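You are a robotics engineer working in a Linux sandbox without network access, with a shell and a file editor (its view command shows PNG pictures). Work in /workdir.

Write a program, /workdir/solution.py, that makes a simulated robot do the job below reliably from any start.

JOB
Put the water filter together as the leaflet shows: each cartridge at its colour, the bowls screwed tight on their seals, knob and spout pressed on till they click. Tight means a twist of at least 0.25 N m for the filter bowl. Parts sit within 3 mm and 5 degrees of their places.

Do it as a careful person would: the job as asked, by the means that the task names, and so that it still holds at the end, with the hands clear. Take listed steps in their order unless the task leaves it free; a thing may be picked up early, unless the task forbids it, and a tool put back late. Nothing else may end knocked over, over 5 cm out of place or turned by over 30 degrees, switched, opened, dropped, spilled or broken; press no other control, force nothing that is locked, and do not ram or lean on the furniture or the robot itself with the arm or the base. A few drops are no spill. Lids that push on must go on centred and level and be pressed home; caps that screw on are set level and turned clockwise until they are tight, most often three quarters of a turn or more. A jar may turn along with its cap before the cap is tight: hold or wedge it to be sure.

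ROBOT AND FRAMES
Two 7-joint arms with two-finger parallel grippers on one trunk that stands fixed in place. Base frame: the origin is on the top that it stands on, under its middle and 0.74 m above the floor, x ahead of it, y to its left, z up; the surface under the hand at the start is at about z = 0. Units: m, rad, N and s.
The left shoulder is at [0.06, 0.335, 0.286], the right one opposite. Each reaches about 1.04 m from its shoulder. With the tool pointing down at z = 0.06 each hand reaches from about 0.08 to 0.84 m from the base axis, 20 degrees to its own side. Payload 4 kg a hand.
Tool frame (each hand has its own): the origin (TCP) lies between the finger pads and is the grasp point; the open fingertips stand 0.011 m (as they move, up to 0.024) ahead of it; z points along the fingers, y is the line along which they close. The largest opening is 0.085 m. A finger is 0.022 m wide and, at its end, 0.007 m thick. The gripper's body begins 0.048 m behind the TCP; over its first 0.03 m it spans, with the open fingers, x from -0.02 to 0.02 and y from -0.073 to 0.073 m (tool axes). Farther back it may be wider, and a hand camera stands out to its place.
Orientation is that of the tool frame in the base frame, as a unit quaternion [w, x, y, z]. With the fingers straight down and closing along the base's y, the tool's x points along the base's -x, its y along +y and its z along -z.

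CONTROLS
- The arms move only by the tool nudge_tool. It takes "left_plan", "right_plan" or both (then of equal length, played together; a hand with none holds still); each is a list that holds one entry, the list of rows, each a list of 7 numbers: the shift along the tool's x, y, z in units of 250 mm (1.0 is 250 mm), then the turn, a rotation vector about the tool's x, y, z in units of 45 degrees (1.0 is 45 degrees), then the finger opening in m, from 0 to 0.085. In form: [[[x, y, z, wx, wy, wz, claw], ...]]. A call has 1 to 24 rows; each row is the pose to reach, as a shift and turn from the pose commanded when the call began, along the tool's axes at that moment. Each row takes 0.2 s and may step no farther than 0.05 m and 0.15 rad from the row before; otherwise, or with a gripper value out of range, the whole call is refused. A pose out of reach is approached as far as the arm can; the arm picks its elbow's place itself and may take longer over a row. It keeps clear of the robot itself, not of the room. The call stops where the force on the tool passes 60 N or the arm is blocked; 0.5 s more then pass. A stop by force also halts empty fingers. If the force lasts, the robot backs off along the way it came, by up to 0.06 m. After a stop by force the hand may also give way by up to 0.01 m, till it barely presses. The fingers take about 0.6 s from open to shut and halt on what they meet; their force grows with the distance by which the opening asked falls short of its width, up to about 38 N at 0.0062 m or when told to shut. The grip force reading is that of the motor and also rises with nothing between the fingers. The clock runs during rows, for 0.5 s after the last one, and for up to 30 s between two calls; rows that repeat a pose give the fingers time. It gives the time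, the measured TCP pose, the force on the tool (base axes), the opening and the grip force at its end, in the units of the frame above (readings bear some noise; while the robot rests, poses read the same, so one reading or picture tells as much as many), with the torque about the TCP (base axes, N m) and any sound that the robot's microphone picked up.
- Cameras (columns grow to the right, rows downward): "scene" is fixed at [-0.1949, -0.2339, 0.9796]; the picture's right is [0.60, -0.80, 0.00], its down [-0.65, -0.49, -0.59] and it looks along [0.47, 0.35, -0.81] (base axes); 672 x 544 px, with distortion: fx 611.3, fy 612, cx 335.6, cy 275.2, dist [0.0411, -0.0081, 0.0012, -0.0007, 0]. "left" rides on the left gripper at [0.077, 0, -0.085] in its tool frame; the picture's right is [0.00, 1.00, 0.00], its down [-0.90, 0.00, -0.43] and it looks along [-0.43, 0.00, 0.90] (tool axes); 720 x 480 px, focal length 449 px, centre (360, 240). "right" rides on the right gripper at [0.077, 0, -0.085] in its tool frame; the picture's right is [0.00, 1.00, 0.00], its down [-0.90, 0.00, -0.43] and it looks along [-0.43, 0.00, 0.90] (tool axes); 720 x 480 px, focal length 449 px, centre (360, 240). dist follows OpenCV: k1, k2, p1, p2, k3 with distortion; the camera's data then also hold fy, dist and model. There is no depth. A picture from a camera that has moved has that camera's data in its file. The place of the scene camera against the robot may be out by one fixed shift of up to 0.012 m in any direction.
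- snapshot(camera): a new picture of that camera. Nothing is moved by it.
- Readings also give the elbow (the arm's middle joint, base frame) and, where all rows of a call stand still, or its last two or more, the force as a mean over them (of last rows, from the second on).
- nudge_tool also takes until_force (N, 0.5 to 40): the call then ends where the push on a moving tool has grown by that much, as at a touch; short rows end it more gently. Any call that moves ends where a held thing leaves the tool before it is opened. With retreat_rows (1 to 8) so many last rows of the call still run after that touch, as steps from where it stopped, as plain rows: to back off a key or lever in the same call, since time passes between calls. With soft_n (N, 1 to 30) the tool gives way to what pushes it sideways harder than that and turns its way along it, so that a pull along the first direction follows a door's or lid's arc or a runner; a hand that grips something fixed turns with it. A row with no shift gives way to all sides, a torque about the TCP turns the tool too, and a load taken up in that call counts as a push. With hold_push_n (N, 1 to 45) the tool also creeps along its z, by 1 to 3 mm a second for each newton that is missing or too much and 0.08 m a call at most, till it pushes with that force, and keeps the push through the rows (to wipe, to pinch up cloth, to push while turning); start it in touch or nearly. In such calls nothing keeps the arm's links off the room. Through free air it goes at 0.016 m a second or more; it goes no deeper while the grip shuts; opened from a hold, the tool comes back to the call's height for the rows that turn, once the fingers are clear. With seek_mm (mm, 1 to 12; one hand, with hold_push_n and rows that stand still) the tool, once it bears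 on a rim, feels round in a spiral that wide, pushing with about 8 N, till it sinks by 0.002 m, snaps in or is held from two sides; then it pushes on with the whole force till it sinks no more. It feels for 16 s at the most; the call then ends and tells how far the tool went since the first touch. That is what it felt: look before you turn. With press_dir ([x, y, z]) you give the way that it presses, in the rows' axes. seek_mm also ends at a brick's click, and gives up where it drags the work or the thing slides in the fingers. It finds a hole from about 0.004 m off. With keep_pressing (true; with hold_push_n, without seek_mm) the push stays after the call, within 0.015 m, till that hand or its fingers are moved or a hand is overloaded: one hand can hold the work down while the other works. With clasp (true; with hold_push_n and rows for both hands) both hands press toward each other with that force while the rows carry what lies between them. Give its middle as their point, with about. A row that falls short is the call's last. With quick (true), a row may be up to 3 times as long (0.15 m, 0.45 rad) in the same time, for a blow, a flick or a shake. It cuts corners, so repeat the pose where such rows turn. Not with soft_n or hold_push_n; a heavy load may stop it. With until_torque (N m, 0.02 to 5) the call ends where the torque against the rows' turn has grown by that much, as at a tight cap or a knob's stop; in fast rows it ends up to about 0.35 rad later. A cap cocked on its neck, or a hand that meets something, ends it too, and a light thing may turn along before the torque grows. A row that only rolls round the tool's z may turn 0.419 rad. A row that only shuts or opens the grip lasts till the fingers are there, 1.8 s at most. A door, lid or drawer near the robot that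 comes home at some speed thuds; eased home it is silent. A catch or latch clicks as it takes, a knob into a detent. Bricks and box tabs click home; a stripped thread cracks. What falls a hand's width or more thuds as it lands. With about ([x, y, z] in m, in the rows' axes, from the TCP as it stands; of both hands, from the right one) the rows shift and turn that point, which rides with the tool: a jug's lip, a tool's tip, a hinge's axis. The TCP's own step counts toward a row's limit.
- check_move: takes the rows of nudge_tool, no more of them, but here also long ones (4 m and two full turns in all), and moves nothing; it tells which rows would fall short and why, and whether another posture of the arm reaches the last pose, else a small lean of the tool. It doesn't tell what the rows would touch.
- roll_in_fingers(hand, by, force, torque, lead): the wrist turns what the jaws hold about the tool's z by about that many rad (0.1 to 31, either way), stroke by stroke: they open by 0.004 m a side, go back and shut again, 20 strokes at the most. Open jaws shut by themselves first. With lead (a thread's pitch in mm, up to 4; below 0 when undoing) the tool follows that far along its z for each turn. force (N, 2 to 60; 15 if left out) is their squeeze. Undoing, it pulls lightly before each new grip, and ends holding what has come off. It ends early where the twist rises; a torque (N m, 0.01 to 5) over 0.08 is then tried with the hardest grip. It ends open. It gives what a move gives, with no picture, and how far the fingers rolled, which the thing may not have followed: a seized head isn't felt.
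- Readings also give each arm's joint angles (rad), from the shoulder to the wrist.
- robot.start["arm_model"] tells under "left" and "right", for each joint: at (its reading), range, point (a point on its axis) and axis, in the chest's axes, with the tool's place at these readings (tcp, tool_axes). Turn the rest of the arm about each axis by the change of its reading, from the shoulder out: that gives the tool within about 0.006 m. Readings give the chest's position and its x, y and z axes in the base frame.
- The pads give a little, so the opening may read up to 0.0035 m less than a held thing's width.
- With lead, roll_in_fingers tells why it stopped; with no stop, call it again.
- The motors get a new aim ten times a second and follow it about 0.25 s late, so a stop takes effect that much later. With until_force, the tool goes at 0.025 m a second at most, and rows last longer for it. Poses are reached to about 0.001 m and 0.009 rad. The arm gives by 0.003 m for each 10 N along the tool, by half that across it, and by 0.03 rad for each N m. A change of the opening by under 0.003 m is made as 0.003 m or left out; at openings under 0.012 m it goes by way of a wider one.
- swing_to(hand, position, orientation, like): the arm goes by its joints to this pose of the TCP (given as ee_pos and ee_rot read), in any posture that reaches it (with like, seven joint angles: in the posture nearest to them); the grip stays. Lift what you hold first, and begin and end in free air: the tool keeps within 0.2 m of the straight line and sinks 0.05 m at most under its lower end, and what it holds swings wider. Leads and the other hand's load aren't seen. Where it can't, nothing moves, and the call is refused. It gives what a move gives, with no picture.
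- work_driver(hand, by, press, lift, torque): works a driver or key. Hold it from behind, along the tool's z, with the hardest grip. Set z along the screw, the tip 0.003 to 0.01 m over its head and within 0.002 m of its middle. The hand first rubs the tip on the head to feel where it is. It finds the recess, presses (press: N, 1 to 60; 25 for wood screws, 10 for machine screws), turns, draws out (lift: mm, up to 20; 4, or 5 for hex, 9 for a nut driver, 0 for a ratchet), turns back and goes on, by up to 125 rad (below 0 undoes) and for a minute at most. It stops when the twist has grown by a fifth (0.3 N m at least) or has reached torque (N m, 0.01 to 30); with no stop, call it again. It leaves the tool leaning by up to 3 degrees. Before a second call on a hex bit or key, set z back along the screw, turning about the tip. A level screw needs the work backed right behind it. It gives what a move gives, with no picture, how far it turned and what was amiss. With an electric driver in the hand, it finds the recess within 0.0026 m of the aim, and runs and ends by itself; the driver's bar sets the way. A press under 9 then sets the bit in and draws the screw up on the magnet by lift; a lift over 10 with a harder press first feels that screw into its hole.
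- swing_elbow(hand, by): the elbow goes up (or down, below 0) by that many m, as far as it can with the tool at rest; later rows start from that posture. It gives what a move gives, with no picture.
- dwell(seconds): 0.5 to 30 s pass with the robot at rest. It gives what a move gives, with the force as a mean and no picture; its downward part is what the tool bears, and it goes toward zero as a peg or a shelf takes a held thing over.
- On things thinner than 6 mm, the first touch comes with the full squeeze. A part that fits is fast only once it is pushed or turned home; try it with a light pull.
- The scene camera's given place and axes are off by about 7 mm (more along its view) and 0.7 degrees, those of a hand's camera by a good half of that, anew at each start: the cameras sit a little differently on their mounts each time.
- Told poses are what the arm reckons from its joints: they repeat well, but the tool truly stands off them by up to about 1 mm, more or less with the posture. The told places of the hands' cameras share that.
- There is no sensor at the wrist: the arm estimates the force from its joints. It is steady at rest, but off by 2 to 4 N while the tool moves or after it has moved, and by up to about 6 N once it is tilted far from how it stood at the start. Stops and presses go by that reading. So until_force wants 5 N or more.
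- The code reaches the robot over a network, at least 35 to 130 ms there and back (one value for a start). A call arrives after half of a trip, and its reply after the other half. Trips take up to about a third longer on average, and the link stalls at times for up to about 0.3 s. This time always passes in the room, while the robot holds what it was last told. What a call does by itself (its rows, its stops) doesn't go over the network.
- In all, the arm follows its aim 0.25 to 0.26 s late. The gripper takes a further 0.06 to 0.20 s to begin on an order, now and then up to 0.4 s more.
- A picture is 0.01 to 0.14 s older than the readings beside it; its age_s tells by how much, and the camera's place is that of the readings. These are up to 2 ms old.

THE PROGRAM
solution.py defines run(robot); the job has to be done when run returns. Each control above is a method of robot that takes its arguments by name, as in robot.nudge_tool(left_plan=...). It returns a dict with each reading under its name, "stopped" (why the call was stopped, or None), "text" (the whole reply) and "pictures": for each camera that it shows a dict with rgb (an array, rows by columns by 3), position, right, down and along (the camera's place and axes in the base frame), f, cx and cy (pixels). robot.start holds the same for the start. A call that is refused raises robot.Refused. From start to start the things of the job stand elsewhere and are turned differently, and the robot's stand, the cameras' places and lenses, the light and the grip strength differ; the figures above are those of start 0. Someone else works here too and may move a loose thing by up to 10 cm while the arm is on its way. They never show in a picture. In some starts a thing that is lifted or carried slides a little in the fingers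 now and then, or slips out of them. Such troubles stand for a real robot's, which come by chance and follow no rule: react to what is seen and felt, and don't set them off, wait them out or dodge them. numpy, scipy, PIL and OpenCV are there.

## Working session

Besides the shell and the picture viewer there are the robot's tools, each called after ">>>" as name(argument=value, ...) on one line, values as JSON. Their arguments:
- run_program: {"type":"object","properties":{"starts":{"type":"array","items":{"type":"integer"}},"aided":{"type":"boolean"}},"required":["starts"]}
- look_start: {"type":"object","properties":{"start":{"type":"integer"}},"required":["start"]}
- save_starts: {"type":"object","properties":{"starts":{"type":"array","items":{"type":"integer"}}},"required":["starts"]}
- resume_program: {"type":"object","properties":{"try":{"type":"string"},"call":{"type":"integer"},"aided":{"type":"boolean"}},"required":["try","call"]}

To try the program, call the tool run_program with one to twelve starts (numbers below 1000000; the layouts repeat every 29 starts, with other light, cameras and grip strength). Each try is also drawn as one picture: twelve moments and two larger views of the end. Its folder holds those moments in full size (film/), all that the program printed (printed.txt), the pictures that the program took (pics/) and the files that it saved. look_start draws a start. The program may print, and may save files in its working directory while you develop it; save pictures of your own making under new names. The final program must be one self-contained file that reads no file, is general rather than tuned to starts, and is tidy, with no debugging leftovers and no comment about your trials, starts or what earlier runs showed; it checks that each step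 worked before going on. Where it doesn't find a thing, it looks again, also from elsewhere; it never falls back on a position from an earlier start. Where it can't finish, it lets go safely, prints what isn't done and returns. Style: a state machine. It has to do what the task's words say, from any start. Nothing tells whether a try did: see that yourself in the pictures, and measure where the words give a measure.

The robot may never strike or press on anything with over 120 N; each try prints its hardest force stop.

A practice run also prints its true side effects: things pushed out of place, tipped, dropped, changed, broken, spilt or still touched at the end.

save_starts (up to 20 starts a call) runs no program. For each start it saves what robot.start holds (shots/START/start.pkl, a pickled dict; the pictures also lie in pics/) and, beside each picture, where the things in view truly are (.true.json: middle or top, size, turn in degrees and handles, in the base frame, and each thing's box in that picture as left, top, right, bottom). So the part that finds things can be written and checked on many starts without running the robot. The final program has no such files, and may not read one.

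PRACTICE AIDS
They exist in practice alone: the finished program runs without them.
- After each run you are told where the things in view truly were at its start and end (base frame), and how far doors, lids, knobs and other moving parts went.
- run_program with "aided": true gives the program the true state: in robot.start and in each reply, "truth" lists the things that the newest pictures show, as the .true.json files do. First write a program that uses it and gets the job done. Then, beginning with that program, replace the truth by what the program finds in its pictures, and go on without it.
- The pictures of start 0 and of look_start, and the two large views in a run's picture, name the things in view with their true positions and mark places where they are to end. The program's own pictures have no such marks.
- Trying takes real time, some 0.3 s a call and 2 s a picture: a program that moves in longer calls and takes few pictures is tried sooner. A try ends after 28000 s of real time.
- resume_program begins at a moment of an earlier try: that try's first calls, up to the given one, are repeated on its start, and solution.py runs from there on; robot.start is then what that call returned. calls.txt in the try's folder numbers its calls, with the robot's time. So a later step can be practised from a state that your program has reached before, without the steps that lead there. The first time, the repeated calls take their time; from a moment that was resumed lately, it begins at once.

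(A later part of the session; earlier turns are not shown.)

```bash
cd /workdir && cat src/45_finding* src/50_scene* src/55_plans*
```

```text
# ---------------------------------------------------------------- finding things

FLAT_PLAY = [0.01, 0.01, 0.0005, 0.0, 0.0, 0.05]


def pooled(views, layer, outlines, frames, gap, solids=()):
    """The contrast of outlines over all views, and how many whole outlines' worth of them is in sight."""
    match, shown = np.sum([contrast(view, view.clear(solids), layer, outlines, frames, gap) for view in views], axis=0)
    return match / np.maximum(shown, 1e-6), shown


def find_head(views):
    """The head is a white body with a green neck; its other circles tell which way round it lies."""
    found = []
    for view in views:
        green = (view.layers["green"] * view.clear() > 0.5).astype(np.uint8)
        _, _, stats, centres = cv2.connectedComponentsWithStats(green)
        spots = view.at_height(centres[1:][stats[1:, cv2.CC_STAT_AREA] > 100], 0.042) * [1, 1, 0]
        if not len(spots):
            continue
        frames = (pose(spots[:, None, None], spin(np.arange(90)[:, None] * np.pi / 45)) @ pose(-np.array(NECKS))).reshape(-1, 4, 4)
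        match, shown = contrast(view, view.clear(), "grey", HEAD_BODY, frames, 0.014)
        for frame in frames[np.argsort(-match)[:8]][np.sort(-match)[:8] < -0.5]:
            frame, share = fit([view], HEAD_STAGES, frame, FLAT_PLAY)
            found.append((share * contrast(view, view.clear(), "grey", HEAD_BODY, frame[None], 0.014)[0][0], frame))
    merit, head = max(found, key=lambda item: item[0], default=(0.0, None))
    return head if merit > 0.5 else None


def neck_colours(views, head):
    """The neck that shows each cartridge's colour, or None where the pictures don't tell."""
    green, light = np.zeros((2, len(NECKS)))
    ring = 0.009 * axis(spin(np.arange(8) * np.pi / 4), 0) + 0.042 * UP
    for view in views:
        pixels = view.project(carry(head, np.array(NECKS)[:, None] + ring))
        if sample(view.clear(), pixels).min() > 0.99:
            green += sample(view.layers["green"], pixels).mean(axis=1)
            light += sample(view.light, pixels).mean(axis=1)
    if green.max() < 0.3:
        return None
    black, white = sorted(set(range(len(NECKS))) - {green.argmax()}, key=lambda i: light[i])
    return {"white": NECKS[white], "green": NECKS[green.argmax()], "black": NECKS[black]}


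def find_leaflet(views, head):
    """The leaflet stands behind the head and faces it."""
    x, y, yaw = np.meshgrid(np.arange(-0.16, 0.25, 0.015), np.arange(0.14, 0.36, 0.012), np.arange(-0.5, 0.51, 0.06))
    frames = head @ pose(np.column_stack([x.ravel(), y.ravel(), 0 * x.ravel()]), spin(yaw.ravel()))
    match, shown = pooled(views, "grey", LEAFLET_EDGES, frames, 0.012, head_solids(head)[:1])
    best = np.argmax(match * shown / (shown + 0.3))
    stages = [(LEAFLET_EDGES, "grey", reach) for reach in (0.02, 0.01)]
    return fit(views, stages, frames[best], FLAT_PLAY)[0] if match[best] > 0.5 and shown[best] > 0.3 else None


def fit_board(views, board):
    return fit(views, [(BOARD_EDGES, None, reach) for reach in (0.004, 0.002, 0.0015)], board, [0.004, 0.002, 0, 0, 0, 0.02])


def find_board(views, seals):
    """The board lies under the row of seals, and its edges tell at which end the holder is."""
    found = []
    for first, second in itertools.permutations([origin(seal) * [1, 1, 0] for seal in seals], 2):
        for a, b in itertools.combinations(BOSSES, 2):
            if abs(norm(second - first) - norm(b - a)) < 0.006:
                board = pose(first, spin(heading(second - first))) @ pose(-a)
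                held = sum(min(norm(origin(inverse(board) @ seal)[:2] - boss[:2]) for boss in BOSSES) < 0.006 for seal in seals)
                found.append((held + fit_board(views, board)[1], board))
    return max(found, key=lambda item: item[0], default=(0.0, None))[1]


def guesses(view, kind, floors, solids):
    """Rough poses in which a part would explain what the view shows, the likeliest first."""
    clear = view.clear(solids)
    scale = view.focal / view.camera[2, 3]
    mask = (view.layers[kind.layer] > 0.5).astype(np.uint8)
    wide = cv2.distanceTransform(mask, cv2.DIST_L2, 3) > 0.05 * scale
    mask[(cv2.distanceTransform(1 - wide.astype(np.uint8), cv2.DIST_L2, 3) < 0.055 * scale) | (clear == 0)] = 0
    nearness = cv2.distanceTransform(1 - mask, cv2.DIST_L2, 3) / scale
    step = max(round(kind.gap * scale), 2)
    seeds = step * np.argwhere(nearness[::step, ::step] < (kind.radius if kind is SEAL else 0.002))[:, ::-1]
    covered = np.where(clear > 0, ramp(nearness, 0.004, 0.0), 0.6).astype(np.float32)
    frames = []
    for rest in (raised(rest, floor) for floor in floors for rest in kind.rests):
        shifts = view.at_height(seeds, carry(rest, kind.middle)[2]) * [1, 1, 0]
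        cover = sample(covered, view.project(carry(rest, kind.core) + shifts[:, None])).mean(axis=1)
        frames.append(shifted(rest, shifts[cover > 0.7]))
    frames = np.concatenate(frames)
    frames = frames[::len(frames) // 12000 + 1]
    if len(frames):
        match, shown = contrast(view, clear, kind.layer, kind.rough, frames, 1.25 * kind.gap)
        merit = match / np.maximum(shown, 0.7)
        while merit.max() > 0.35:
            best = frames[merit.argmax()]
            merit[norm(carry(frames, kind.middle) - carry(best, kind.middle)) < max(kind.radius, 0.025)] = 0.0
            yield best


def fit_about(views, stages, frame, pivot, play, solids=()):
    """Fits a part whose play is given along and about the axes of another frame, the pivot."""
    to_part = inverse(pivot) @ frame

    def placed(outline):
        def seen(eyes):
            points, outward, stretch = outline(carry(inverse(to_part), eyes))
            return carry(to_part, points), outward @ to_part[:3, :3].T, stretch @ to_part[:3, :3].T
        return seen

    stages = [([placed(outline) for outline in outlines], layer, reach) for outlines, layer, reach in stages]
    pivot, share = fit(views, stages, pivot, play, solids)
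    return pivot @ to_part, share


def refit(views, kind, frame, reach, solids=(), resting=False):
    """Fits a part near a pose. One that is resting can only shift and turn on what bears it."""
    play = [reach, reach, 0.0, 0.0, 0.0, 0.2] if resting else [reach] * 3 + [20 * reach] * 3
    return fit_about(views, kind.stages(reach), frame, pose(carry(frame, kind.middle)), play, solids)


def laid_flat(kind, frame):
    """The nearest pose in which the part rests flat on the table, or None if it is far from any."""
    tilt = slant(frame)
    level = np.round(tilt / (np.pi / 2)) * np.pi / 2
    height = kind.radius if level == np.pi / 2 else kind.length / 2
    middle = carry(frame, kind.middle)
    if kind is SPOUT or abs(tilt - level) > 0.1 or abs(middle[2] - height) > 0.005:
        return None
    upright = axis(spin(heading(axis(frame))) @ lean(level))
    return pose([*middle[:2], height], turn(least_turn(axis(frame), upright)) @ frame[:3, :3]) @ pose(-kind.middle)


def sits(view, kind, home, solids):
    """Whether a view shows the part at its place on the head."""
    if kind is SEAL:
        frame, share = refit([view], kind, home, 0.003, solids)
    else:
        stages = [(kind.details, None, reach) for reach in (0.003, 0.002, 0.001)]
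        frame, share = fit([view], stages, home, [0.002, 0.002, 0.0003, 0.02, 0.02, 0.1 * (kind is SPOUT)], solids)
    distance, angle = apart(frame, home)
    return share > 0.5 and distance < 0.0045 and (angle if kind is SPOUT else slant(frame)) < 0.1


def fit_in_hand(view, kind, frame):
    """Where a held part truly is; it may have slid along the pads or turned between them."""
    stages, play, found = kind.stages(0.003), [0.003, 0.0005, 0.003, 0.01, 0.08, 0.01], []
    if kind is SEAL:
        stages, play = kind.stages(0.005), [0.003, 0.002, 0.003, 0.2, 0.15, 0.1]
    elif kind.layer == "grey":
        stages = [(kind.details, None, reach) for reach in (0.0025, 0.0015, 0.0008)]
    for x, z, angle in itertools.product((0, -1, 1), (0, -1, 1, 2), (0, -1, 1)):
        pivot = view.tool @ pose([0.004 * x, 0.0, 0.004 * z], lean(0.1 * angle))
        held, share = fit_about([view], stages, pivot @ inverse(view.tool) @ frame, pivot, play)
        found.append((share - 6 * norm(origin(held) - origin(frame)), share, held))
        if found[0][1] > 0.85:
            break
    _, share, held = max(found, key=lambda item: item[0])
    return held if share > 0.4 else frame


def brightness(views, kind, frame):
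    points = carry(frame, (kind.core[:, None] + 0.8 * kind.radius * axis(spin(np.arange(6) * np.pi / 3), 0)).reshape(-1, 3))
    values = [sample(view.light, pixels)[sample(view.clear(), pixels) > 0.99]
              for view in views for pixels in [view.project(points)]]
    return np.percentile(np.concatenate(values), 70) if any(map(len, values)) else 0.0


def in_sight(view, kind, frame, solids):
    return contrast(view, view.clear(solids), kind.layer, kind.outline, frame[None], kind.gap)[1][0]


def likeness(views, kind, frame, solids=()):
    """How well the views bear out a part at that pose, from 0 to 1."""
    match, shown = np.hstack([contrast(view, view.clear(solids), kind.layer, kind.outline, frame[None], kind.gap)
                              for view in views])
    if kind in (CARTRIDGES["white"], CARTRIDGES["black"]):
        match *= (brightness(views, kind, frame) > -0.25) == (kind is CARTRIDGES["white"])
    return float(match.sum() / max(shown.sum(), 1e-6) * min(shown.max() / 0.75, 1.0))


def turned_over(kind, frame):
    return frame @ pose(kind.length * UP, np.diag([1.0, -1.0, -1.0]))


def right_way_up(views, kind, frame):
    """Tells a part's ends apart: a bowl's mouth tints the table less than its bottom, a knob's hole is dark."""
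    if kind not in (BOWL, KNOB):
        return frame
    around = axis(spin(np.arange(16) * np.pi / 8), 0)
    votes = np.zeros(2)
    for view in views:
        clear = view.clear()
        for i, end in enumerate((frame, turned_over(kind, frame))):
            inner, outer = (view.project(carry(end, np.vstack([share * around, share * around / 2]) * kind.radius))
                            for share in ((0.6, 0.6) if kind is BOWL else (0.15, 0.75)))
            if kind is BOWL:
                votes[i] -= np.median(sample(view.cold, inner))
            elif sample(clear, outer).min() > 0.99 and axis(end) @ unit(origin(end) - origin(view.camera)) > 0.25:
                votes[i] += np.median(sample(view.light, outer[:16])) - np.median(sample(view.light, inner)) - 0.2
    return frame if votes[0] >= votes[1] else turned_over(kind, frame)


def find_parts(views, kind, solids):
    """The poses at which parts of a kind are seen, with their likeness, the best first."""
    floors = (0.0, SHOULDER, DECK) if kind is SEAL else (0.0,)
    found = []
    for view in views:
        for guess in itertools.islice(guesses(view, kind, floors, solids), 6):
            frame, _ = refit(views, kind, guess, 0.007, solids, resting=kind is not SEAL)
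            found.append((likeness(views, kind, frame, solids), frame))
    best = []
    for merit, frame in sorted(found, key=lambda item: -item[0]):
        if merit > 0.55 and all(norm(carry(frame, kind.middle) - carry(other, kind.middle)) > 0.04 for _, other in best):
            best.append((merit, frame))
    return best

# ---------------------------------------------------------------- what is known of the table

class Part:
    """One part: where it is (None while it is lost), where it was last, and whether it sits on the head."""

    def __init__(self, kind):
        self.kind, self.frame, self.last_place, self.seated = kind, None, None, False

    @property
    def middle(self):
        return carry(self.frame, self.kind.middle)

    def lose(self, place=None):
        self.last_place = self.middle if place is None else place
        self.frame, self.seated = None, False


class Scene:
    def __init__(self, rig):
        self.rig = rig
        self.head = self.leaflet = self.board = None
        self.parts = [Part(kind) for kind in [SEAL] * 3 + list(CARTRIDGES.values()) + [BOWL] * 3 + [KNOB, SPOUT]]

    def lost(self):
        return [part for part in self.parts if part.frame is None]

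    def wall(self):
        """Whatever may stand behind the leaflet."""
        shoulders = carry(inverse(self.head), [arm.chain.shoulder for arm in self.rig.arms.values()])
        back = max(carry(inverse(self.head), origin(self.leaflet))[1] + 0.12, shoulders[:, 1].max() + 0.1)
        return Block(self.head, [-1.0, back, 0.0], [1.0, back + 0.5, 1.2])

    def solids(self, without=None):
        """All that the arms have to keep clear of."""
        if self.leaflet is None:
            return [Block(pose(), [0.1, -1.0, 0.0], [1.2, 1.0, 0.28])]
        solids = [TABLE, self.wall()] + head_solids(self.head) + leaflet_solids(self.leaflet)
        solids += [] if self.board is None else board_solids(self.board)
        for part in self.parts:
            if part is not without and part.frame is not None:
                solids += part.kind.solids(part.frame)
            elif part is not without:
                solids.append(Block(pose(), [-0.1, -1.0, 0.0], [1.2, 1.0, 0.06 + part.kind.length]))
        return solids

    def clutter(self, part, on_head=False):
        """What could hide a part in a picture, or pass for it."""
        on_head = on_head or part.kind is SEAL or part.frame is not None and self.over_head(part.middle)
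        others = [other for other in self.parts if other is not part and other.frame is not None
                  and other.kind is not SEAL and (other.seated or part.frame is not None)]
        return (leaflet_solids(self.leaflet) + ([] if on_head else head_solids(self.head))
                + [solid for other in others for solid in other.kind.solids(other.frame)])

    def over_head(self, point):
        return head_solids(self.head)[0].distance(point * [1, 1, 0]) < 0.005

    def on_boss(self, seal):
        """Whether a seal lies flat round one of the board's bosses."""
        return slant(seal) < 0.14 and min(norm(carry(inverse(self.board), origin(seal)) - boss - SHOULDER * UP)
                                          for boss in BOSSES) < 0.005

    def update(self, views):
        """Forgets the loose parts that are gone from their places in the views, and takes in those that show."""
        for part in self.parts:
            if part.frame is not None and not part.seated and part.kind is not SPOUT:
                clutter = self.clutter(part)
                seeing = [view for view in views if in_sight(view, part.kind, part.frame, clutter) > 0.8]
                if seeing:
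                    frame, _ = refit(seeing, part.kind, part.frame, 0.007, clutter, part.kind is not SEAL)
                    before, after = (likeness(seeing, part.kind, item, clutter) for item in (part.frame, frame))
                    if max(before, after) < 0.4:
                        part.lose()
                    elif after > before + 0.15:
                        part.frame = frame
        for kind in dict.fromkeys(part.kind for part in self.lost()):
            if kind is SPOUT and self.parts[-1].last_place is None:
                self.take_in_board(views)
                continue
            for _, frame in find_parts(views, kind, self.clutter(Part(kind))):
                middle = carry(frame, kind.middle)
                waiting = [part for part in self.lost() if part.kind is kind]
                taken = [part for part in self.parts if part.frame is not None and part.kind.layer == kind.layer
                         and norm(part.middle - middle) < max(kind.radius, part.kind.radius) + 0.008]
                if waiting and not taken and norm((self.cells() - middle)[:, :2]).min() < 0.05:
                    waiting[0].frame = frame

    def take_in_board(self, views):
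        """The spout first stands in its holder on the board, under the seals."""
        self.board = find_board(views, [part.frame for part in self.parts if part.kind is SEAL and part.frame is not None])
        if self.board is not None:
            self.parts[-1].frame = self.board @ pose(HOLDER + 0.009 * UP, lean(0.03))

    def cells(self):
        """Places all over the table at which a part could be."""
        x, y = np.meshgrid(np.arange(-0.48, 0.67, 0.06), np.arange(-0.48, 0.4, 0.06))
        cells = carry(self.head, np.column_stack([x.ravel(), y.ravel(), np.full(x.size, 0.03)]))
        reach = np.min([norm(cells - arm.chain.shoulder) for arm in self.rig.arms.values()], axis=0)
        return cells[(reach < 0.98) & (cells[:, 0] > -0.06) & (self.wall().distance(cells) > 0)]

    def free_spots(self, part, count):
        """Bare places on the table, round the head, where a part can be put down."""
        x, y = np.meshgrid(np.arange(-0.3, 0.46, 0.04), np.arange(-0.24, 0.13, 0.04))
        spots = carry(self.head, np.column_stack([x.ravel(), y.ravel(), 0 * x.ravel()]))
        solids = self.solids(part)[1:] + MAST + [arm.chain.pedestal() for arm in self.rig.arms.values()]
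        gap = clearance(spots[:, None] + 0.02 * UP, 0.0, solids, care=0.11)
        chosen = []
        for i in np.argsort(0.1 * norm(spots - origin(self.head)) - gap):
            if gap[i] > 0.03 + part.kind.length / 2 and spots[i, 0] > 0.15 and all(norm(spots[i] - spot) > 0.1 for spot in chosen):
                chosen.append(spots[i])
        return chosen[:count]

# ---------------------------------------------------------------- how the parts are handled

def hold(point, tilt, back=0.0, yaw=0.0, cant=0.0):
    """A tool pose in a part's frame: it points at a point, tilted (degrees) about the line along which it closes."""
    axes = lean(math.radians(cant)) @ spin(math.radians(yaw)) @ lean(math.radians(tilt)) @ DOWNWARD
    return pose(point, axes) @ pose([0.0, 0.0, -back])


def axial_holds(*rows):
    """Holds on a part's axis, from rows of height, tilt, setback and cost; the camera goes to either side."""
    return [(hold(height * UP, sign * tilt, back), cost + 0.2 * (sign > 0 and tilt > 20))
            for height, tilt, back, cost in rows for sign in ((1, -1) if tilt % 180 else (1,))]


class Handling:
    """How a kind of part is held and set onto the head.

    The fingers come in at opening and read width on the part. The part's end first meets the head at height entry
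    and comes to rest in the pose seat, or at most slack higher; once it is fast, it stands at height home.
    """

    def __init__(self, holds, opening, width, entry, seat, home, slack, margin=0.002):
        self.holds, self.costs = np.array([item[0] for item in holds]), np.array([item[1] for item in holds])
        self.opening, self.width, self.entry, self.seat, self.home = opening, width, entry, seat, home
        self.slack, self.margin = slack, margin


CARTRIDGE_HANDLING = Handling(
    axial_holds((0.09, 0, 0, 0), (0.088, 15, 0, 0.2), (0.085, 30, 0, 0.5), (0.082, 45, 0, 0.9), (0.074, 40, 0.009, 1.3),
                (0.074, 50, 0.009, 1.2), (0.086, 50, 0.009, 1.4), (0.08, 62, 0.009, 1.6), (0.07, 90, 0.008, 2.0)),
    0.05, 0.034, 0.06, pose(DECK * UP), DECK, 0.011)
HANDLING = {
    SEAL: Handling(
        [(hold([SEAL.WALL, 0.0, 0.0025], tilt, 0.022 + 0.0002 * abs(tilt), yaw, cant), abs(tilt) / 8 + abs(cant) / 30)
         for tilt in (0, -12, 12) for yaw in (-90, 90) for cant in (0, -7, 7)],
        0.017, 0.006, 0.06, pose(0.0477 * UP, lean(-0.1)), DECK + 0.0005, 0.005, margin=-0.0005),
    **{kind: CARTRIDGE_HANDLING for kind in CARTRIDGES.values()},
    BOWL: Handling(
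        axial_holds((0.089, 0, 0, 0), (0.089, 15, 0, 0.2), (0.087, 30, 0, 0.4), (0.083, 40, 0, 0.7), (0.072, 50, 0, 0.6),
                    (0.085, 50, 0, 0.7), (0.085, 62, 0, 1.1), (0.085, 75, 0, 1.6), (0.06, 90, 0, 2.0),
                    (0.03, 130, 0, 2.0), (0.018, 180, 0, 2.0)),
        0.072, 0.055, DECK + 0.104, pose(0.0485 * UP), 0.0395, 0.012),
    KNOB: Handling(
        axial_holds((0.0125, 0, 0.0145, 0), (0.0145, 15, 0.0145, 0.4), (0.016, 30, 0.016, 0.8), (0.014, 50, 0.018, 1.5),
                    (0.0125, 90, 0.014, 2.0), (0.011, 130, 0.018, 2.0), (0.0125, 180, 0.0145, 2.0)),
        0.042, 0.027, 0.053, pose(0.043 * UP), 0.042, 0.005, margin=0.0015),
    SPOUT: Handling(
        [(hold([0.008, 0.0, 0.128], tilt, 0.0, yaw), abs(tilt) / 25 + yaw / 120) for tilt in (0, -15, 15, -30, 30)
         for yaw in (0, 180)]
        + [(hold(height * UP, sign * tilt, back, yaw), cost) for sign in (-1, 1) for yaw in (-90, 90)
           for height, tilt, back, cost in ((0.036, 50, 0.0235, 3.0), (0.036, 65, 0.021, 3.3), (0.085, 90, 0.02, 3.5))],
        0.028, 0.008, 0.056, pose(0.0346 * UP), 0.034, 0.011, margin=0.0005),
}
SPINS = pose(axes=spin(np.arange(24) * np.pi / 12))
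APPROACH = np.array([0.0, 0.02, 0.04, 0.06])
GOOSENECK = pose(axes=spin(-np.pi / 2))


def alike(kind, frame):
    """All the frames that describe a part at this pose equally well."""
    if kind is SPOUT:
        return frame[None]
    if kind is SEAL and slant(frame) > 0.14:
        return frame @ pose(axes=spin(heading(frame[2, :2]) + np.array([-0.2, 0.0, 0.2])))
    frames = [frame, turned_over(kind, frame)] if kind in CARTRIDGES.values() else [frame]
    return np.concatenate([item @ pose(axes=spin(heading(item[2, :2]))) @ SPINS for item in frames])


def backed(tools, distances):
    """Tool poses drawn back along their own z; a list of distances adds an axis."""
    steps = pose(np.multiply.outer(-np.asarray(distances), UP))
    return (tools[..., None, :, :] if np.ndim(distances) else tools) @ steps


class Move:
    """A way to bring a part from one frame to another: the arm, its hold, and how high the part goes over each."""

    def __init__(self, arm, grasp, source, lift, target, drop):
        self.arm, self.grasp, self.source, self.lift, self.target, self.drop = arm, grasp, source, lift, target, drop


def centred(grasp, planned):
    """A measured hold, less what the closing fingers take out: they bring the part midway and square between them."""
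    off = inverse(planned) @ grasp
    return planned @ pose(origin(off) * [1, 0, 1], lean(turn_vector(off[:3, :3])[1]))


def held_balls(kind, grasp):
    balls = kind.balls()
    return np.column_stack([carry(inverse(grasp), balls[:, :3]), balls[:, 3]])


def stations(arm, kind, frames, height, solids, holds=None):
    """The cost and the posture of each hold (rows) on a part at each frame (columns), with room to come and go."""
    handling = HANDLING[kind]
    tools = frames @ (handling.holds if holds is None else holds)[:, None]
    poses = np.concatenate([backed(tools, APPROACH), raised(tools[:, :, None], np.array([0.5, 1.0]) * height)], axis=2)
    shut = arm.hand_gap(tools, [TABLE], handling.width, NO_LOAD) > handling.margin
    cost, postures = np.full(shut.shape, np.inf), np.zeros(shut.shape + (7,))
    cost[shut], postures[shut] = arm.strain(poses[shut], solids, handling.opening, margin=handling.margin)
    return cost, postures


def moves(arms, kind, frame, targets, drop, solids, dearest=np.inf):
    """Yields the moves that bring a part from its frame to one of the targets, the easiest first."""
    handling, sources, lift, options = HANDLING[kind], alike(kind, frame), 0.05, []
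    for arm in arms:
        picks, pick_postures = stations(arm, kind, sources, lift, solids)
        usable = np.flatnonzero(np.isfinite(picks).any(axis=1) & (handling.costs < dearest))
        if not len(usable):
            continue
        sets, set_postures = stations(arm, kind, targets, drop, solids, handling.holds[usable])
        for row, h in enumerate(usable):
            way = np.abs(pick_postures[h][:, None] - set_postures[row]) @ [2, 1, 1, 1, 1, 1, 0.7]
            cost = handling.costs[h] + picks[h][:, None] + sets[row] + 0.12 * way + 0.4 * arm.parked
            for i, j in zip(*np.unravel_index(np.argsort(cost, axis=None)[:2], cost.shape)):
                if np.isfinite(cost[i, j]):
                    options.append((cost[i, j], Move(arm, handling.holds[h], sources[i], lift, targets[j], drop)))
    for _, move in sorted(options, key=lambda option: option[0]):
        yield move


def prying(seal, board):
    """Tool paths that grip a seal across its boss and rock it up and sideways until one side stands free."""
    stages = [(0.0, 0, 0.0), (0.001, 6, 0.0013), (0.002, 12, 0.0022), (0.005, 15, 0.0022), (0.008, 18, 0.0022),
              (0.011, 20, 0.0015)]
    rocking = np.array([pose([shift, 0.0, rise], lean(math.radians(angle))) for shift, angle, rise in stages])
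    choices = list(itertools.product((-1, 1), (0.0, -0.3, 0.3), (-90, 90), (0, -12, 12)))
    paths = [pose(carry(seal, SEAL.middle), board[:3, :3] @ spin(side * np.pi / 2 + skew))
             @ rocking @ hold(np.zeros(3), tilt, 0.0155, yaw) for side, skew, yaw, tilt in choices]
    return np.array(paths), np.array([2 * abs(skew) + abs(tilt) / 10 for _, skew, _, tilt in choices])


def camera_over(eye, target):
    """The tool's pose for a picture from eye toward target, with the robot's forward direction up in it."""
    sight = unit(np.subtract(target, eye))
    right = unit(np.cross(sight, [1.0, 0.0, 0.0]))
    return pose(eye, np.column_stack([right, np.cross(sight, right), sight])) @ inverse(CAMERA_MOUNT)


def viewpoints(target, distance):
    """Camera poses that show a point a little above the picture's middle, with their slants and distances."""
    slants, bearings, rolls, spans = (grid.ravel() for grid in np.meshgrid(
        [0.1, 0.35, 0.6, 0.85], np.arange(10) * np.pi / 5, np.arange(8) * np.pi / 4, [distance, 1.35 * distance]))
    sights = spin(bearings) @ lean(slants) @ DOWNWARD @ spin(rolls)
    return pose(target - spans[:, None] * sights[..., 2], sights @ turn([-0.15, 0.0, 0.0])), slants, spans
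```

```bash
cd /workdir && cat src/60_job*
```

```text
# ---------------------------------------------------------------- the job

SURVEY = [((0.36, 0.33, 0.62), (0.3, 0.36, 0.0)), ((0.36, 0.08, 0.58), (0.3, 0.0, 0.0)),
          ((0.5, 0.2, 0.62), (0.62, 0.12, 0.0)), ((0.45, 0.3, 0.6), (0.6, 0.45, 0.0))]
FAR_LOOKS = [(0.04, 0.36, 0.1), (0.06, 0.36, 0.35)]
NEAR_LOOKS = [(0.15, 0.15, 0.35), (0.15, 0.15, 0.35), (0.0, 0.17, 0.35), (-0.05, 0.17, 0.6)]
TIGHT = 0.55
MOST_TRIES = 12


class Step:
    """One line of the leaflet: a kind of part and its place on the head."""

    def __init__(self, name, kind, place):
        self.name, self.kind, self.place = name, kind, place
        self.part, self.done, self.tries = None, False, 0


class Job:
    """A state machine: each state is a method that returns the next one. A setback leads to recover."""

    def __init__(self, robot):
        self.rig = Rig(robot)
        self.arms = list(self.rig.arms.values())
        self.scene = Scene(self.rig)
        self.views, self.head_views, self.heads, self.steps, self.unseen = [], {}, {}, [], None
        self.rough = list(self.arms)
        self.step = self.move = None
        self.setbacks = 0

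    def run(self):
        state = self.survey
        while state:
            try:
                state = state()
            except Setback as setback:
                print(f"Setback in {state.__name__}: {setback}.")
                self.setbacks += 1
                if isinstance(setback, Slip):
                    self.step.part.lose(origin(self.move.arm.tool) * [1, 1, 0])
                state = self.recover if self.setbacks < 60 else self.finish

    # ------------------------------------------------------------ getting about

    def park(self, arm):
        """Puts an arm up and out of the other's way."""
        solids, outward = self.scene.solids(), np.sign(arm.chain.shoulder[1])
        for bearing, reach, height in ((1.4, 0.32, 0.48), (0.7, 0.32, 0.52), (0.0, 0.3, 0.6), (-0.3, 0.3, 0.6)):
            rest = pose(arm.chain.shoulder * [1, 1, 0], spin(outward * bearing)) @ pose([reach, 0, height], spin(np.pi) @ DOWNWARD)
            if not arm.parked and arm.hand_gap(rest, solids) > 0.02:
                arm.parked = arm.travel(rest, solids)

    def go(self, arm, goal, without=None):
        self.park(arm.other)
        if not arm.travel(goal, self.scene.solids(without)):
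            raise Setback(f"the {arm.name} hand has no clear way")

    def look(self, arms, target, distance, slant_wanted, earlier=(), variety=0.0):
        """A picture of a point by the first arm that can take one, from another side than the earlier ones."""
        solids = self.scene.solids()
        cameras, slants, spans = viewpoints(target, distance)
        wish = 2 * np.abs(slants - slant_wanted) + 2 * (spans / distance - 1)
        sights = unit(origin(cameras) - target)
        if earlier:
            aside = [np.arccos(np.clip(sights @ unit(origin(view.camera) - target), -1, 1)) for view in earlier]
            turned = [apart(cameras, view.camera)[1] for view in earlier]
            wish += 4 * ramp(np.min(aside, axis=0), 0.5, 0.0) + variety * ramp(np.min(turned, axis=0), 1.2, 0.0)
        hiding = [solid for solid in solids + MAST if solid.distance(target) > 0.012 and solid.bound < 0.5]
        lines = target + sights[:, None] * np.linspace(0.04, distance, 8)[:, None]
        wish += 4 * ramp(clearance(lines, 0.0, hiding), 0.03, 0.0)
        tools = cameras @ inverse(CAMERA_MOUNT)
        for arm in arms:
            strain, postures = arm.strain(tools[:, None], solids, FULL_OPENING, arm.load, margin=0.02)
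            cost = wish + strain + 0.2 * np.abs(postures - arm.joints).sum(axis=1)
            for i in np.argsort(cost)[:min(6, np.isfinite(cost).sum())]:
                self.park(arm.other)
                arm.opening = FULL_OPENING
                if arm.travel(tools[i], solids):
                    return arm.snapshot()
        raise Setback("no camera can be brought to see the place")

    def handiest(self, *points):
        """The arms, the one that reaches the points more easily first."""
        return sorted(self.arms, key=lambda arm: 0.06 * arm.parked + max(
            abs(norm((point - arm.chain.shoulder)[:2]) - 0.36) for point in points))

    def withdraw(self, arm, height):
        """Lifts a hand straight up, or else back along its fingers."""
        if arm.tool[2, 3] < height:
            solids, rise = self.scene.solids(self.step and self.step.part), height - arm.tool[2, 3]
            for goal in (raised(arm.tool, rise), backed(arm.tool, min(rise, 0.08))):
                path = between(arm.tool, goal, np.linspace(0.0, 1.0, 6))
                gaps = arm.hand_gap(path, solids)
                if gaps.min() > min(gaps[0], 0.004) - 0.002 and arm.passable(path):
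                    arm.slide(goal)
                    return

    def spot(self, arm, height=0.0):
        """The present step's place on the head, as this arm measures it."""
        return self.heads[arm] @ pose(self.step.place + height * UP)

    # ------------------------------------------------------------ states that take stock

    def survey(self):
        """Pictures from high up, until they show the head and the leaflet."""
        scene, arms = self.scene, sorted(self.arms, key=lambda arm: -abs(arm.tool[1, 3]))
        scene.head = scene.leaflet = None
        for number, stop in enumerate(SURVEY):
            for arm in arms:
                side = [1, np.sign(arm.chain.shoulder[1]), 1]
                if number:
                    arm.other.travel(camera_over(*(np.array(SURVEY[0]) * side * [1, -1, 1])), scene.solids())
                if arm.travel(camera_over(*(np.array(stop) * side)), scene.solids()):
                    self.views.append(arm.snapshot())
                if number and (head := find_head(self.views)) is not None:
                    scene.head, scene.leaflet = head, find_leaflet(self.views, head)
                    if scene.leaflet is not None:
                        return self.take_stock
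        raise Setback("the head and the leaflet were not both found")

    def calibrate(self, arm, stops):
        """A hand looks at the head from several sides, which tells where the head is and how the camera sits."""
        views = self.head_views.setdefault(arm, [])
        for x, distance, tilt in stops:
            try:
                views.append(self.look([arm], carry(self.scene.head, [x, 0.0, 0.05]), distance, tilt, views, 3.0))
            except Setback as setback:
                print(f"The {arm.name} hand leaves out a look at the head: {setback}.")
        if len(views) < 2:
            raise Setback(f"the {arm.name} camera can't be brought to see the head")
        head = self.heads.get(arm, fit(views[:1], HEAD_STAGES, self.scene.head, FLAT_PLAY)[0])
        for _ in range(2):
            head, share = fit(views, HEAD_STAGES, pose(origin(head) * [1, 1, 0], head[:3, :3]),
                              [0.01, 0.01, 0.0002, 0.0, 0.0, 0.03], calibrate=True)
        if share < 0.65:
            views.clear()
            raise Setback(f"the {arm.name} camera's pictures of the head don't agree")
        self.heads[arm] = self.scene.head = head
        return views

    def take_stock(self):
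        """Reads the necks' colours, lists the steps, and notes the parts that the pictures so far show."""
        for arm in self.handiest(origin(self.scene.head)):
            self.views += self.calibrate(arm, FAR_LOOKS)
        colours = neck_colours(self.views, self.scene.head)
        if colours is None:
            raise Setback("the necks' colours can't be told")
        necks = sorted(colours, key=lambda colour: -norm(carry(self.scene.head, colours[colour])))
        self.steps = [Step(f"{kind.name} at the {colour} neck", kind, colours[colour])
                      for kinds in ([SEAL] * 3, [CARTRIDGES[colour] for colour in necks], [BOWL] * 3)
                      for kind, colour in zip(kinds, necks)]
        self.steps += [Step("knob", KNOB, STEM), Step("spout", SPOUT, SOCKET)]
        self.scene.update(self.views)
        self.unseen = self.scene.cells()
        for view in self.views:
            self.unseen = self.unseen[~view.shows(self.unseen, 0.06)]
        return self.search

    def search(self):
        """Looks over the table until every part is known, first where a lost one was last."""
        scene, fresh = self.scene, self.unseen is None
        for slant_wanted in (0.1, 0.5, 0.3):
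            unseen, self.unseen = scene.cells() if self.unseen is None else self.unseen, None
            while scene.lost() and len(unseen):
                hint = next((part.last_place for part in scene.lost() if part.last_place is not None), origin(scene.head))
                company = (norm(unseen[:, None] - unseen) < 0.15).sum(axis=1)
                target = hint if fresh else unseen[np.argmax(company - 45 * norm(unseen - hint))]
                unseen, fresh = unseen[norm(unseen - target) > 0.08], False
                try:
                    view = self.look(self.handiest(target), target, 0.4, slant_wanted)
                except Setback:
                    continue
                unseen = unseen[~view.shows(unseen, 0.06)]
                scene.update([view])
        return self.finish if scene.lost() else self.choose

    def look_closer(self):
        """Once all that stands on the table is known, a hand can go near the head and measure finely."""
        arm = min(self.rough, key=lambda arm: arm.parked)
        self.calibrate(arm, NEAR_LOOKS)
        self.rough.remove(arm)
        return self.choose

    def choose(self):
        """Takes up the first step that is not done, with the nearest loose part of its kind."""
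        if self.scene.lost():
            return self.search
        if self.rough:
            return self.look_closer
        self.step = step = next((step for step in self.steps if not step.done), None)
        if step is None or step.tries >= MOST_TRIES:
            return self.finish
        step.tries += 1
        if step.part is None:
            place = carry(self.scene.head, step.place)
            step.part = min((part for part in self.scene.parts if part.kind is step.kind and not part.seated),
                            key=lambda part: norm(part.middle - place))
        return self.check if step.part.seated else self.examine

    def examine(self):
        """Measures the part from two sides."""
        scene, part, kind = self.scene, self.step.part, self.step.kind
        arms, views = self.handiest(part.middle, carry(scene.head, self.step.place)), []
        for tilt in (0.2, 0.6):
            views.append(self.look(arms, part.middle, 0.24 + kind.length / 2, tilt, views))
            scene.update(views[-1:])
            if scene.lost():
                return self.search
        clutter = scene.clutter(part)
        frame, share = refit(views, kind, part.frame, 0.006, clutter)
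        if kind is not SEAL and (flat := laid_flat(kind, frame)) is not None:
            rested, rested_share = refit(views, kind, flat, 0.004, clutter, resting=True)
            frame, share = (rested, rested_share) if rested_share > share - 0.25 else (frame, share)
        if share < 0.4:
            part.frame = frame
            raise Setback(f"the two pictures of the {kind.name} don't agree")
        part.frame = right_way_up(views, kind, frame)
        if kind in (SEAL, SPOUT):
            board, share = fit_board(views, scene.board)
            scene.board = board if share > 0.5 else scene.board
        return self.loosen if kind is SEAL and scene.on_boss(part.frame) else self.plan

    # ------------------------------------------------------------ states that move a part

    def approach(self, arm, frame, grasp, opening, deeper=0.0):
        """Brings the open fingers round a part, after a last look at it; returns its frame."""
        part, kind = self.step.part, self.step.kind
        arm.opening = opening
        self.go(arm, backed(frame @ grasp, APPROACH[-1]))
        view, clutter = arm.snapshot(), self.scene.clutter(part)
        if in_sight(view, kind, frame, clutter) > 0.35:
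            seen, share = refit([view], kind, frame, 0.004, clutter, resting=True)
            if share < 0.3 or norm(origin(seen) - origin(frame)) > 0.005:
                raise Setback(f"the {kind.name} is not where it was")
            frame = part.frame = shifted(frame, carry(seen, kind.middle) - carry(frame, kind.middle))
        arm.settle(backed(frame @ grasp, APPROACH[-1] - 0.01))
        if arm.feel(backed(frame @ grasp, -deeper)) > 0.004 + deeper:
            raise Setback(f"the fingers met something on their way to the {kind.name}")
        if self.rig.reading["stopped"]:
            arm.slide(backed(arm.tool, 0.001))
        return frame

    def loosen(self):
        """A seal hugs its boss too closely to be pinched, so it is first rocked half off."""
        part = self.step.part
        flat = pose(origin(part.frame) * [1, 1, 0] + SHOULDER * UP)
        paths, costs = prying(flat, self.scene.board)
        poses = np.concatenate([paths, backed(paths[:, 0], APPROACH), raised(paths[:, -1:], 0.04)], axis=1)
        solids, options = self.scene.solids(part), []
        for arm in self.arms:
            strain, postures = arm.strain(poses, solids, 0.07)
            cost = costs + strain + 0.1 * np.abs(postures - arm.joints).sum(axis=1) + 0.4 * arm.parked
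            options += [(cost[i], arm, paths[i]) for i in np.flatnonzero(np.isfinite(cost))]
        if not options:
            raise Setback("no hand can get at the seal")
        _, arm, path = min(options, key=lambda option: option[0])
        grasp = inverse(flat) @ path[0]
        path = self.approach(arm, flat, grasp, 0.07) @ inverse(flat) @ path
        arm.settle(path[0])
        arm.grip(0.063)
        arm.grip(0.055)
        arm.nudge(path[1:])
        arm.grip(0.068)
        arm.slide(raised(arm.tool, 0.04))
        part.frame = path[-1] @ inverse(grasp)
        return self.examine

    def plan(self):
        """Finds a move onto the head, or else one to a place from which there is such a move."""
        step, scene = self.step, self.scene
        handling, solids = HANDLING[step.kind], scene.solids(step.part)
        drop = handling.entry + 0.018 - handling.seat[2, 3]
        seats = scene.head @ pose(step.place) @ SPINS @ handling.seat
        final = scene.head @ pose(step.place) @ GOOSENECK[None] @ handling.seat if step.kind is SPOUT else seats

        def onto_head(frame):
            return moves(self.arms, step.kind, frame, final, drop, solids, 3.0)

        def by_the_way():
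            if step.kind is SPOUT:
                yield from itertools.islice(moves(self.arms, step.kind, step.part.frame, seats, drop, solids), 6)
            for spot in scene.free_spots(step.part, 6):
                for frame in shifted(step.kind.stagings, spot):
                    ways = list(itertools.islice(moves(self.arms, step.kind, step.part.frame, alike(step.kind, frame), 0.05, solids), 2))
                    if ways and next(onto_head(frame), None):
                        yield from ways

        for self.move in itertools.chain(itertools.islice(onto_head(step.part.frame), 12), by_the_way()):
            if self.has_way(self.move, solids):
                return self.pick
        raise Setback(f"no hand can bring the {step.kind.name} to its place")

    def has_way(self, move, solids):
        """Whether the hand would get to the part, and on with it."""
        arm, kind = move.arm, self.step.kind
        grasp, opening = move.source @ move.grasp, arm.opening
        arm.opening = HANDLING[kind].opening
        able = arm.has_way(arm.tool, backed(grasp, APPROACH[-1]), solids + kind.solids(move.source))
        arm.load = held_balls(kind, move.grasp)
        able = able and arm.has_way(raised(grasp, move.lift), raised(move.target @ move.grasp, move.drop), solids)
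        arm.opening, arm.load = opening, NO_LOAD
        return able

    def pick(self):
        move, kind = self.move, self.step.kind
        arm, handling = move.arm, HANDLING[kind]
        frame = self.approach(arm, move.source, move.grasp, handling.opening, 0.003 * (kind is SEAL))
        arm.grip(max(handling.width - 0.009, 0.0))
        if abs(arm.width - handling.width) > 0.0035:
            raise Setback(f"the fingers closed to {arm.width:.3f} m, which is not the {kind.name}")
        move.grasp = centred(inverse(frame) @ arm.tool, move.grasp)
        arm.load = held_balls(kind, move.grasp)
        lifted = raised(arm.tool, move.lift)
        arm.arrive(arm.slide(lifted, 0.015), lifted)
        return self.bring

    def bring(self):
        move, kind, arm = self.move, self.step.kind, self.move.arm
        if self.on_head(move.target):
            move.target = self.heads[arm] @ inverse(self.scene.head) @ move.target
        self.go(arm, raised(move.target @ move.grasp, move.drop), self.step.part)
        if abs(arm.width - HANDLING[kind].width) > 0.0035:
            arm.load = NO_LOAD
            raise Slip(f"the {kind.name} is no longer in the fingers")
        return self.lower

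    def on_head(self, frame):
        return norm((origin(frame) - carry(self.scene.head, self.step.place))[:2]) < 0.01

    def lower(self):
        """Measures how the part sits in the fingers, lowers it until it rests, and lets go."""
        move, part, kind, arm = self.move, self.step.part, self.step.kind, self.move.arm
        for _ in range(3):
            view = arm.snapshot()
            seen = inverse(fit_in_hand(view, kind, arm.tool @ inverse(move.grasp))) @ arm.tool
            move.grasp = seen if kind is SEAL else centred(seen, move.grasp)
            goal = move.target @ move.grasp
            arm.settle(raised(goal, move.drop - 0.008))
            high = arm.feel(raised(goal, -0.012)) - 0.012
            if high < HANDLING[kind].slack:
                break
            arm.settle(raised(goal, move.drop))
        else:
            raise Setback(f"the {kind.name} does not go down into its place")
        part.frame, part.seated = move.target, self.on_head(move.target)
        if kind is SPOUT and part.seated:
            part.seated = apart(move.target, self.spot(arm) @ GOOSENECK)[1] < 0.05 and move.grasp[2, 3] > 0.11
            if part.seated:
                self.press(arm)
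        self.let_go(arm)
        return self.check if part.seated else self.choose

    def let_go(self, arm):
        arm.load = NO_LOAD
        arm.grip(HANDLING[self.step.kind].opening + 0.005 * (self.step.kind is SEAL))
        arm.slide(backed(arm.tool, APPROACH[-1]), 0.02)

    # ------------------------------------------------------------ states that make a part fast

    def check(self):
        """Sees that the part sits at its place; one that doesn't is loose again, or lost."""
        step, part, kind = self.step, self.step.part, self.step.kind
        if kind is BOWL:
            return self.screw
        home, views = self.scene.head @ pose(step.place + HANDLING[kind].home * UP) @ GOOSENECK, []
        clutter = self.scene.clutter(part, on_head=True)
        for tilt in (0.3, 0.55):
            views.append(self.look(self.handiest(origin(home)), carry(home, kind.middle), 0.21 + kind.length / 2, tilt, views))
            home = self.spot(views[-1].arm, HANDLING[kind].home) @ GOOSENECK
            if sits(views[-1], kind, home, clutter):
                part.frame, step.done = home, kind is not KNOB
                return self.snap_on if kind is KNOB else self.choose
        frame, share = max((refit(views, kind, raised(home, rise), 0.007, clutter) for rise in (0.0, 0.01, 0.02)),
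                           key=lambda item: item[1])
        part.lose(origin(home))
        part.frame = frame if share > 0.5 else None
        raise Setback(f"the {step.name} does not sit right")

    def over_place(self, height, opening):
        """Brings a hand upright over the step's place, to that height of its TCP; returns the arm and its pose."""
        solids, options = self.scene.solids(), []
        for arm in self.arms:
            tools = self.spot(arm, height) @ SPINS @ pose(axes=DOWNWARD)
            strain, postures = arm.strain(raised(tools[:, None], np.array([0.0, -0.01, 0.03])),
                                          self.scene.solids(self.step.part), opening)
            cost = strain + 0.15 * np.abs(postures - arm.joints).sum(axis=1) + 0.2 * np.abs(postures[:, 6]) + 0.6 * arm.parked
            options += [(cost[i], arm, tools[i]) for i in np.flatnonzero(np.isfinite(cost))]
        for _, arm, tool in sorted(options, key=lambda option: option[0])[:8]:
            self.park(arm.other)
            arm.opening = opening
            if arm.travel(raised(tool, 0.03), solids):
                return arm, tool
        raise Setback(f"no hand gets upright over the {self.step.name}")

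    def top_at(self, arm, tool, expected):
        """Feels with the shut fingertips for the top of what is at the step's place."""
        level = self.spot(arm)[2, 3] + fingertip(0.0)
        arm.settle(raised(tool, level + expected + 0.016 - tool[2, 3]))
        arm.grip(0.0)
        arm.feel(raised(tool, level + expected - 0.008 - tool[2, 3]))
        return arm.tool[2, 3] - level

    def screw(self):
        """Turns the bowl down from above until it is tight, and feels that it has gone all the way."""
        step, handling = self.step, HANDLING[BOWL]
        arm, tool = self.over_place(handling.seat[2, 3] + 0.089, handling.opening + 0.006)
        if arm.feel(tool) > 0.004:
            step.part.lose()
            raise Setback("the fingers don't get round the bowl")
        tight = False
        for _ in range(4):
            reply = arm.command("roll_in_fingers", hand=arm.name, by=12, force=20, torque=TIGHT, lead=3)
            if tight := "twist" in str(reply["stopped"]):
                break
        arm.opening = handling.opening
        arm.slide(raised(arm.tool, 0.045))
        home = handling.home + BOWL.length
        top = self.top_at(arm, pose(origin(tool), spin(heading(-axis(arm.tool, 0))) @ DOWNWARD), home)
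        arm.slide(raised(arm.tool, 0.03))
        if not tight or abs(top - home) > 0.0022:
            raise Setback(f"the {step.name} is not tight, its top stands {top - home:.4f} m high")
        step.part.frame, step.done = self.spot(arm, handling.home), True
        return self.choose

    def press(self, arm):
        """Pushes straight down, harder and harder, until the part clicks home."""
        clicks = self.rig.clicks
        down = (inverse(arm.tool)[:3, :3] @ -UP).tolist()
        for force in (12, 18, 24, 30, 37, 45, 45):
            arm.nudge(np.tile(arm.tool, (5, 1, 1)), hold_push_n=force, press_dir=down)
            if self.rig.clicks > clicks:
                return
        raise Setback(f"the {self.step.name} did not click")

    def snap_on(self):
        home = HANDLING[KNOB].home + KNOB.length
        arm, tool = self.over_place(home + fingertip(0.0) + 0.012, 0.0)
        if abs(self.top_at(arm, tool, home) - home) > 0.004:
            self.step.part.lose()
            raise Setback("the knob is not on its stem")
        self.press(arm)
        arm.slide(raised(arm.tool, 0.04))
        self.step.done = True
        return self.choose

    # ------------------------------------------------------------ states that end something

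    def recover(self):
        """Puts down what is held, gets the hands up, and goes on from what is known."""
        for arm in self.arms:
            if len(arm.load):
                self.put_down(arm)
            elif not arm.parked and self.step:
                arm.grip(max(arm.opening, HANDLING[self.step.kind].opening))
            self.withdraw(arm, 0.2)
        return self.choose if self.steps else self.survey

    def put_down(self, arm):
        """Sets the held part on a bare place of the table, as it hangs in the hand."""
        part, kind = self.step.part, self.step.kind
        if not part.seated:
            held = arm.tool @ inverse(self.move.grasp)
            lowest = min(ball[2] - radius for ball, radius in zip(carry(held, kind.balls()[:, :3]), kind.balls()[:, 3]))
            for spot in self.scene.free_spots(part, 8):
                goal = shifted(arm.tool, spot - carry(held, kind.middle) * [1, 1, 0] - lowest * UP)
                if arm.travel(raised(goal, 0.03), self.scene.solids(part)):
                    arm.feel(raised(goal, -0.015))
                    break
            part.lose(origin(arm.tool) * [1, 1, 0])
        self.let_go(arm)

    def finish(self):
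        """Gets the hands clear and tells what is left."""
        for arm in self.arms:
            try:
                if len(arm.load):
                    self.put_down(arm)
                self.withdraw(arm, 0.2)
                self.park(arm)
            except Setback as setback:
                print(f"The {arm.name} hand stays where it is: {setback}.")
        undone = [step.name for step in self.steps if not step.done] if self.steps else ["the whole assembly"]
        undone += [f"finding the {part.kind.name}" for part in self.scene.lost() if self.steps]
        print("Not done: " + ", ".join(undone) + "." if undone else "The water filter is put together.")


def run(robot):
    Job(robot).run()
```

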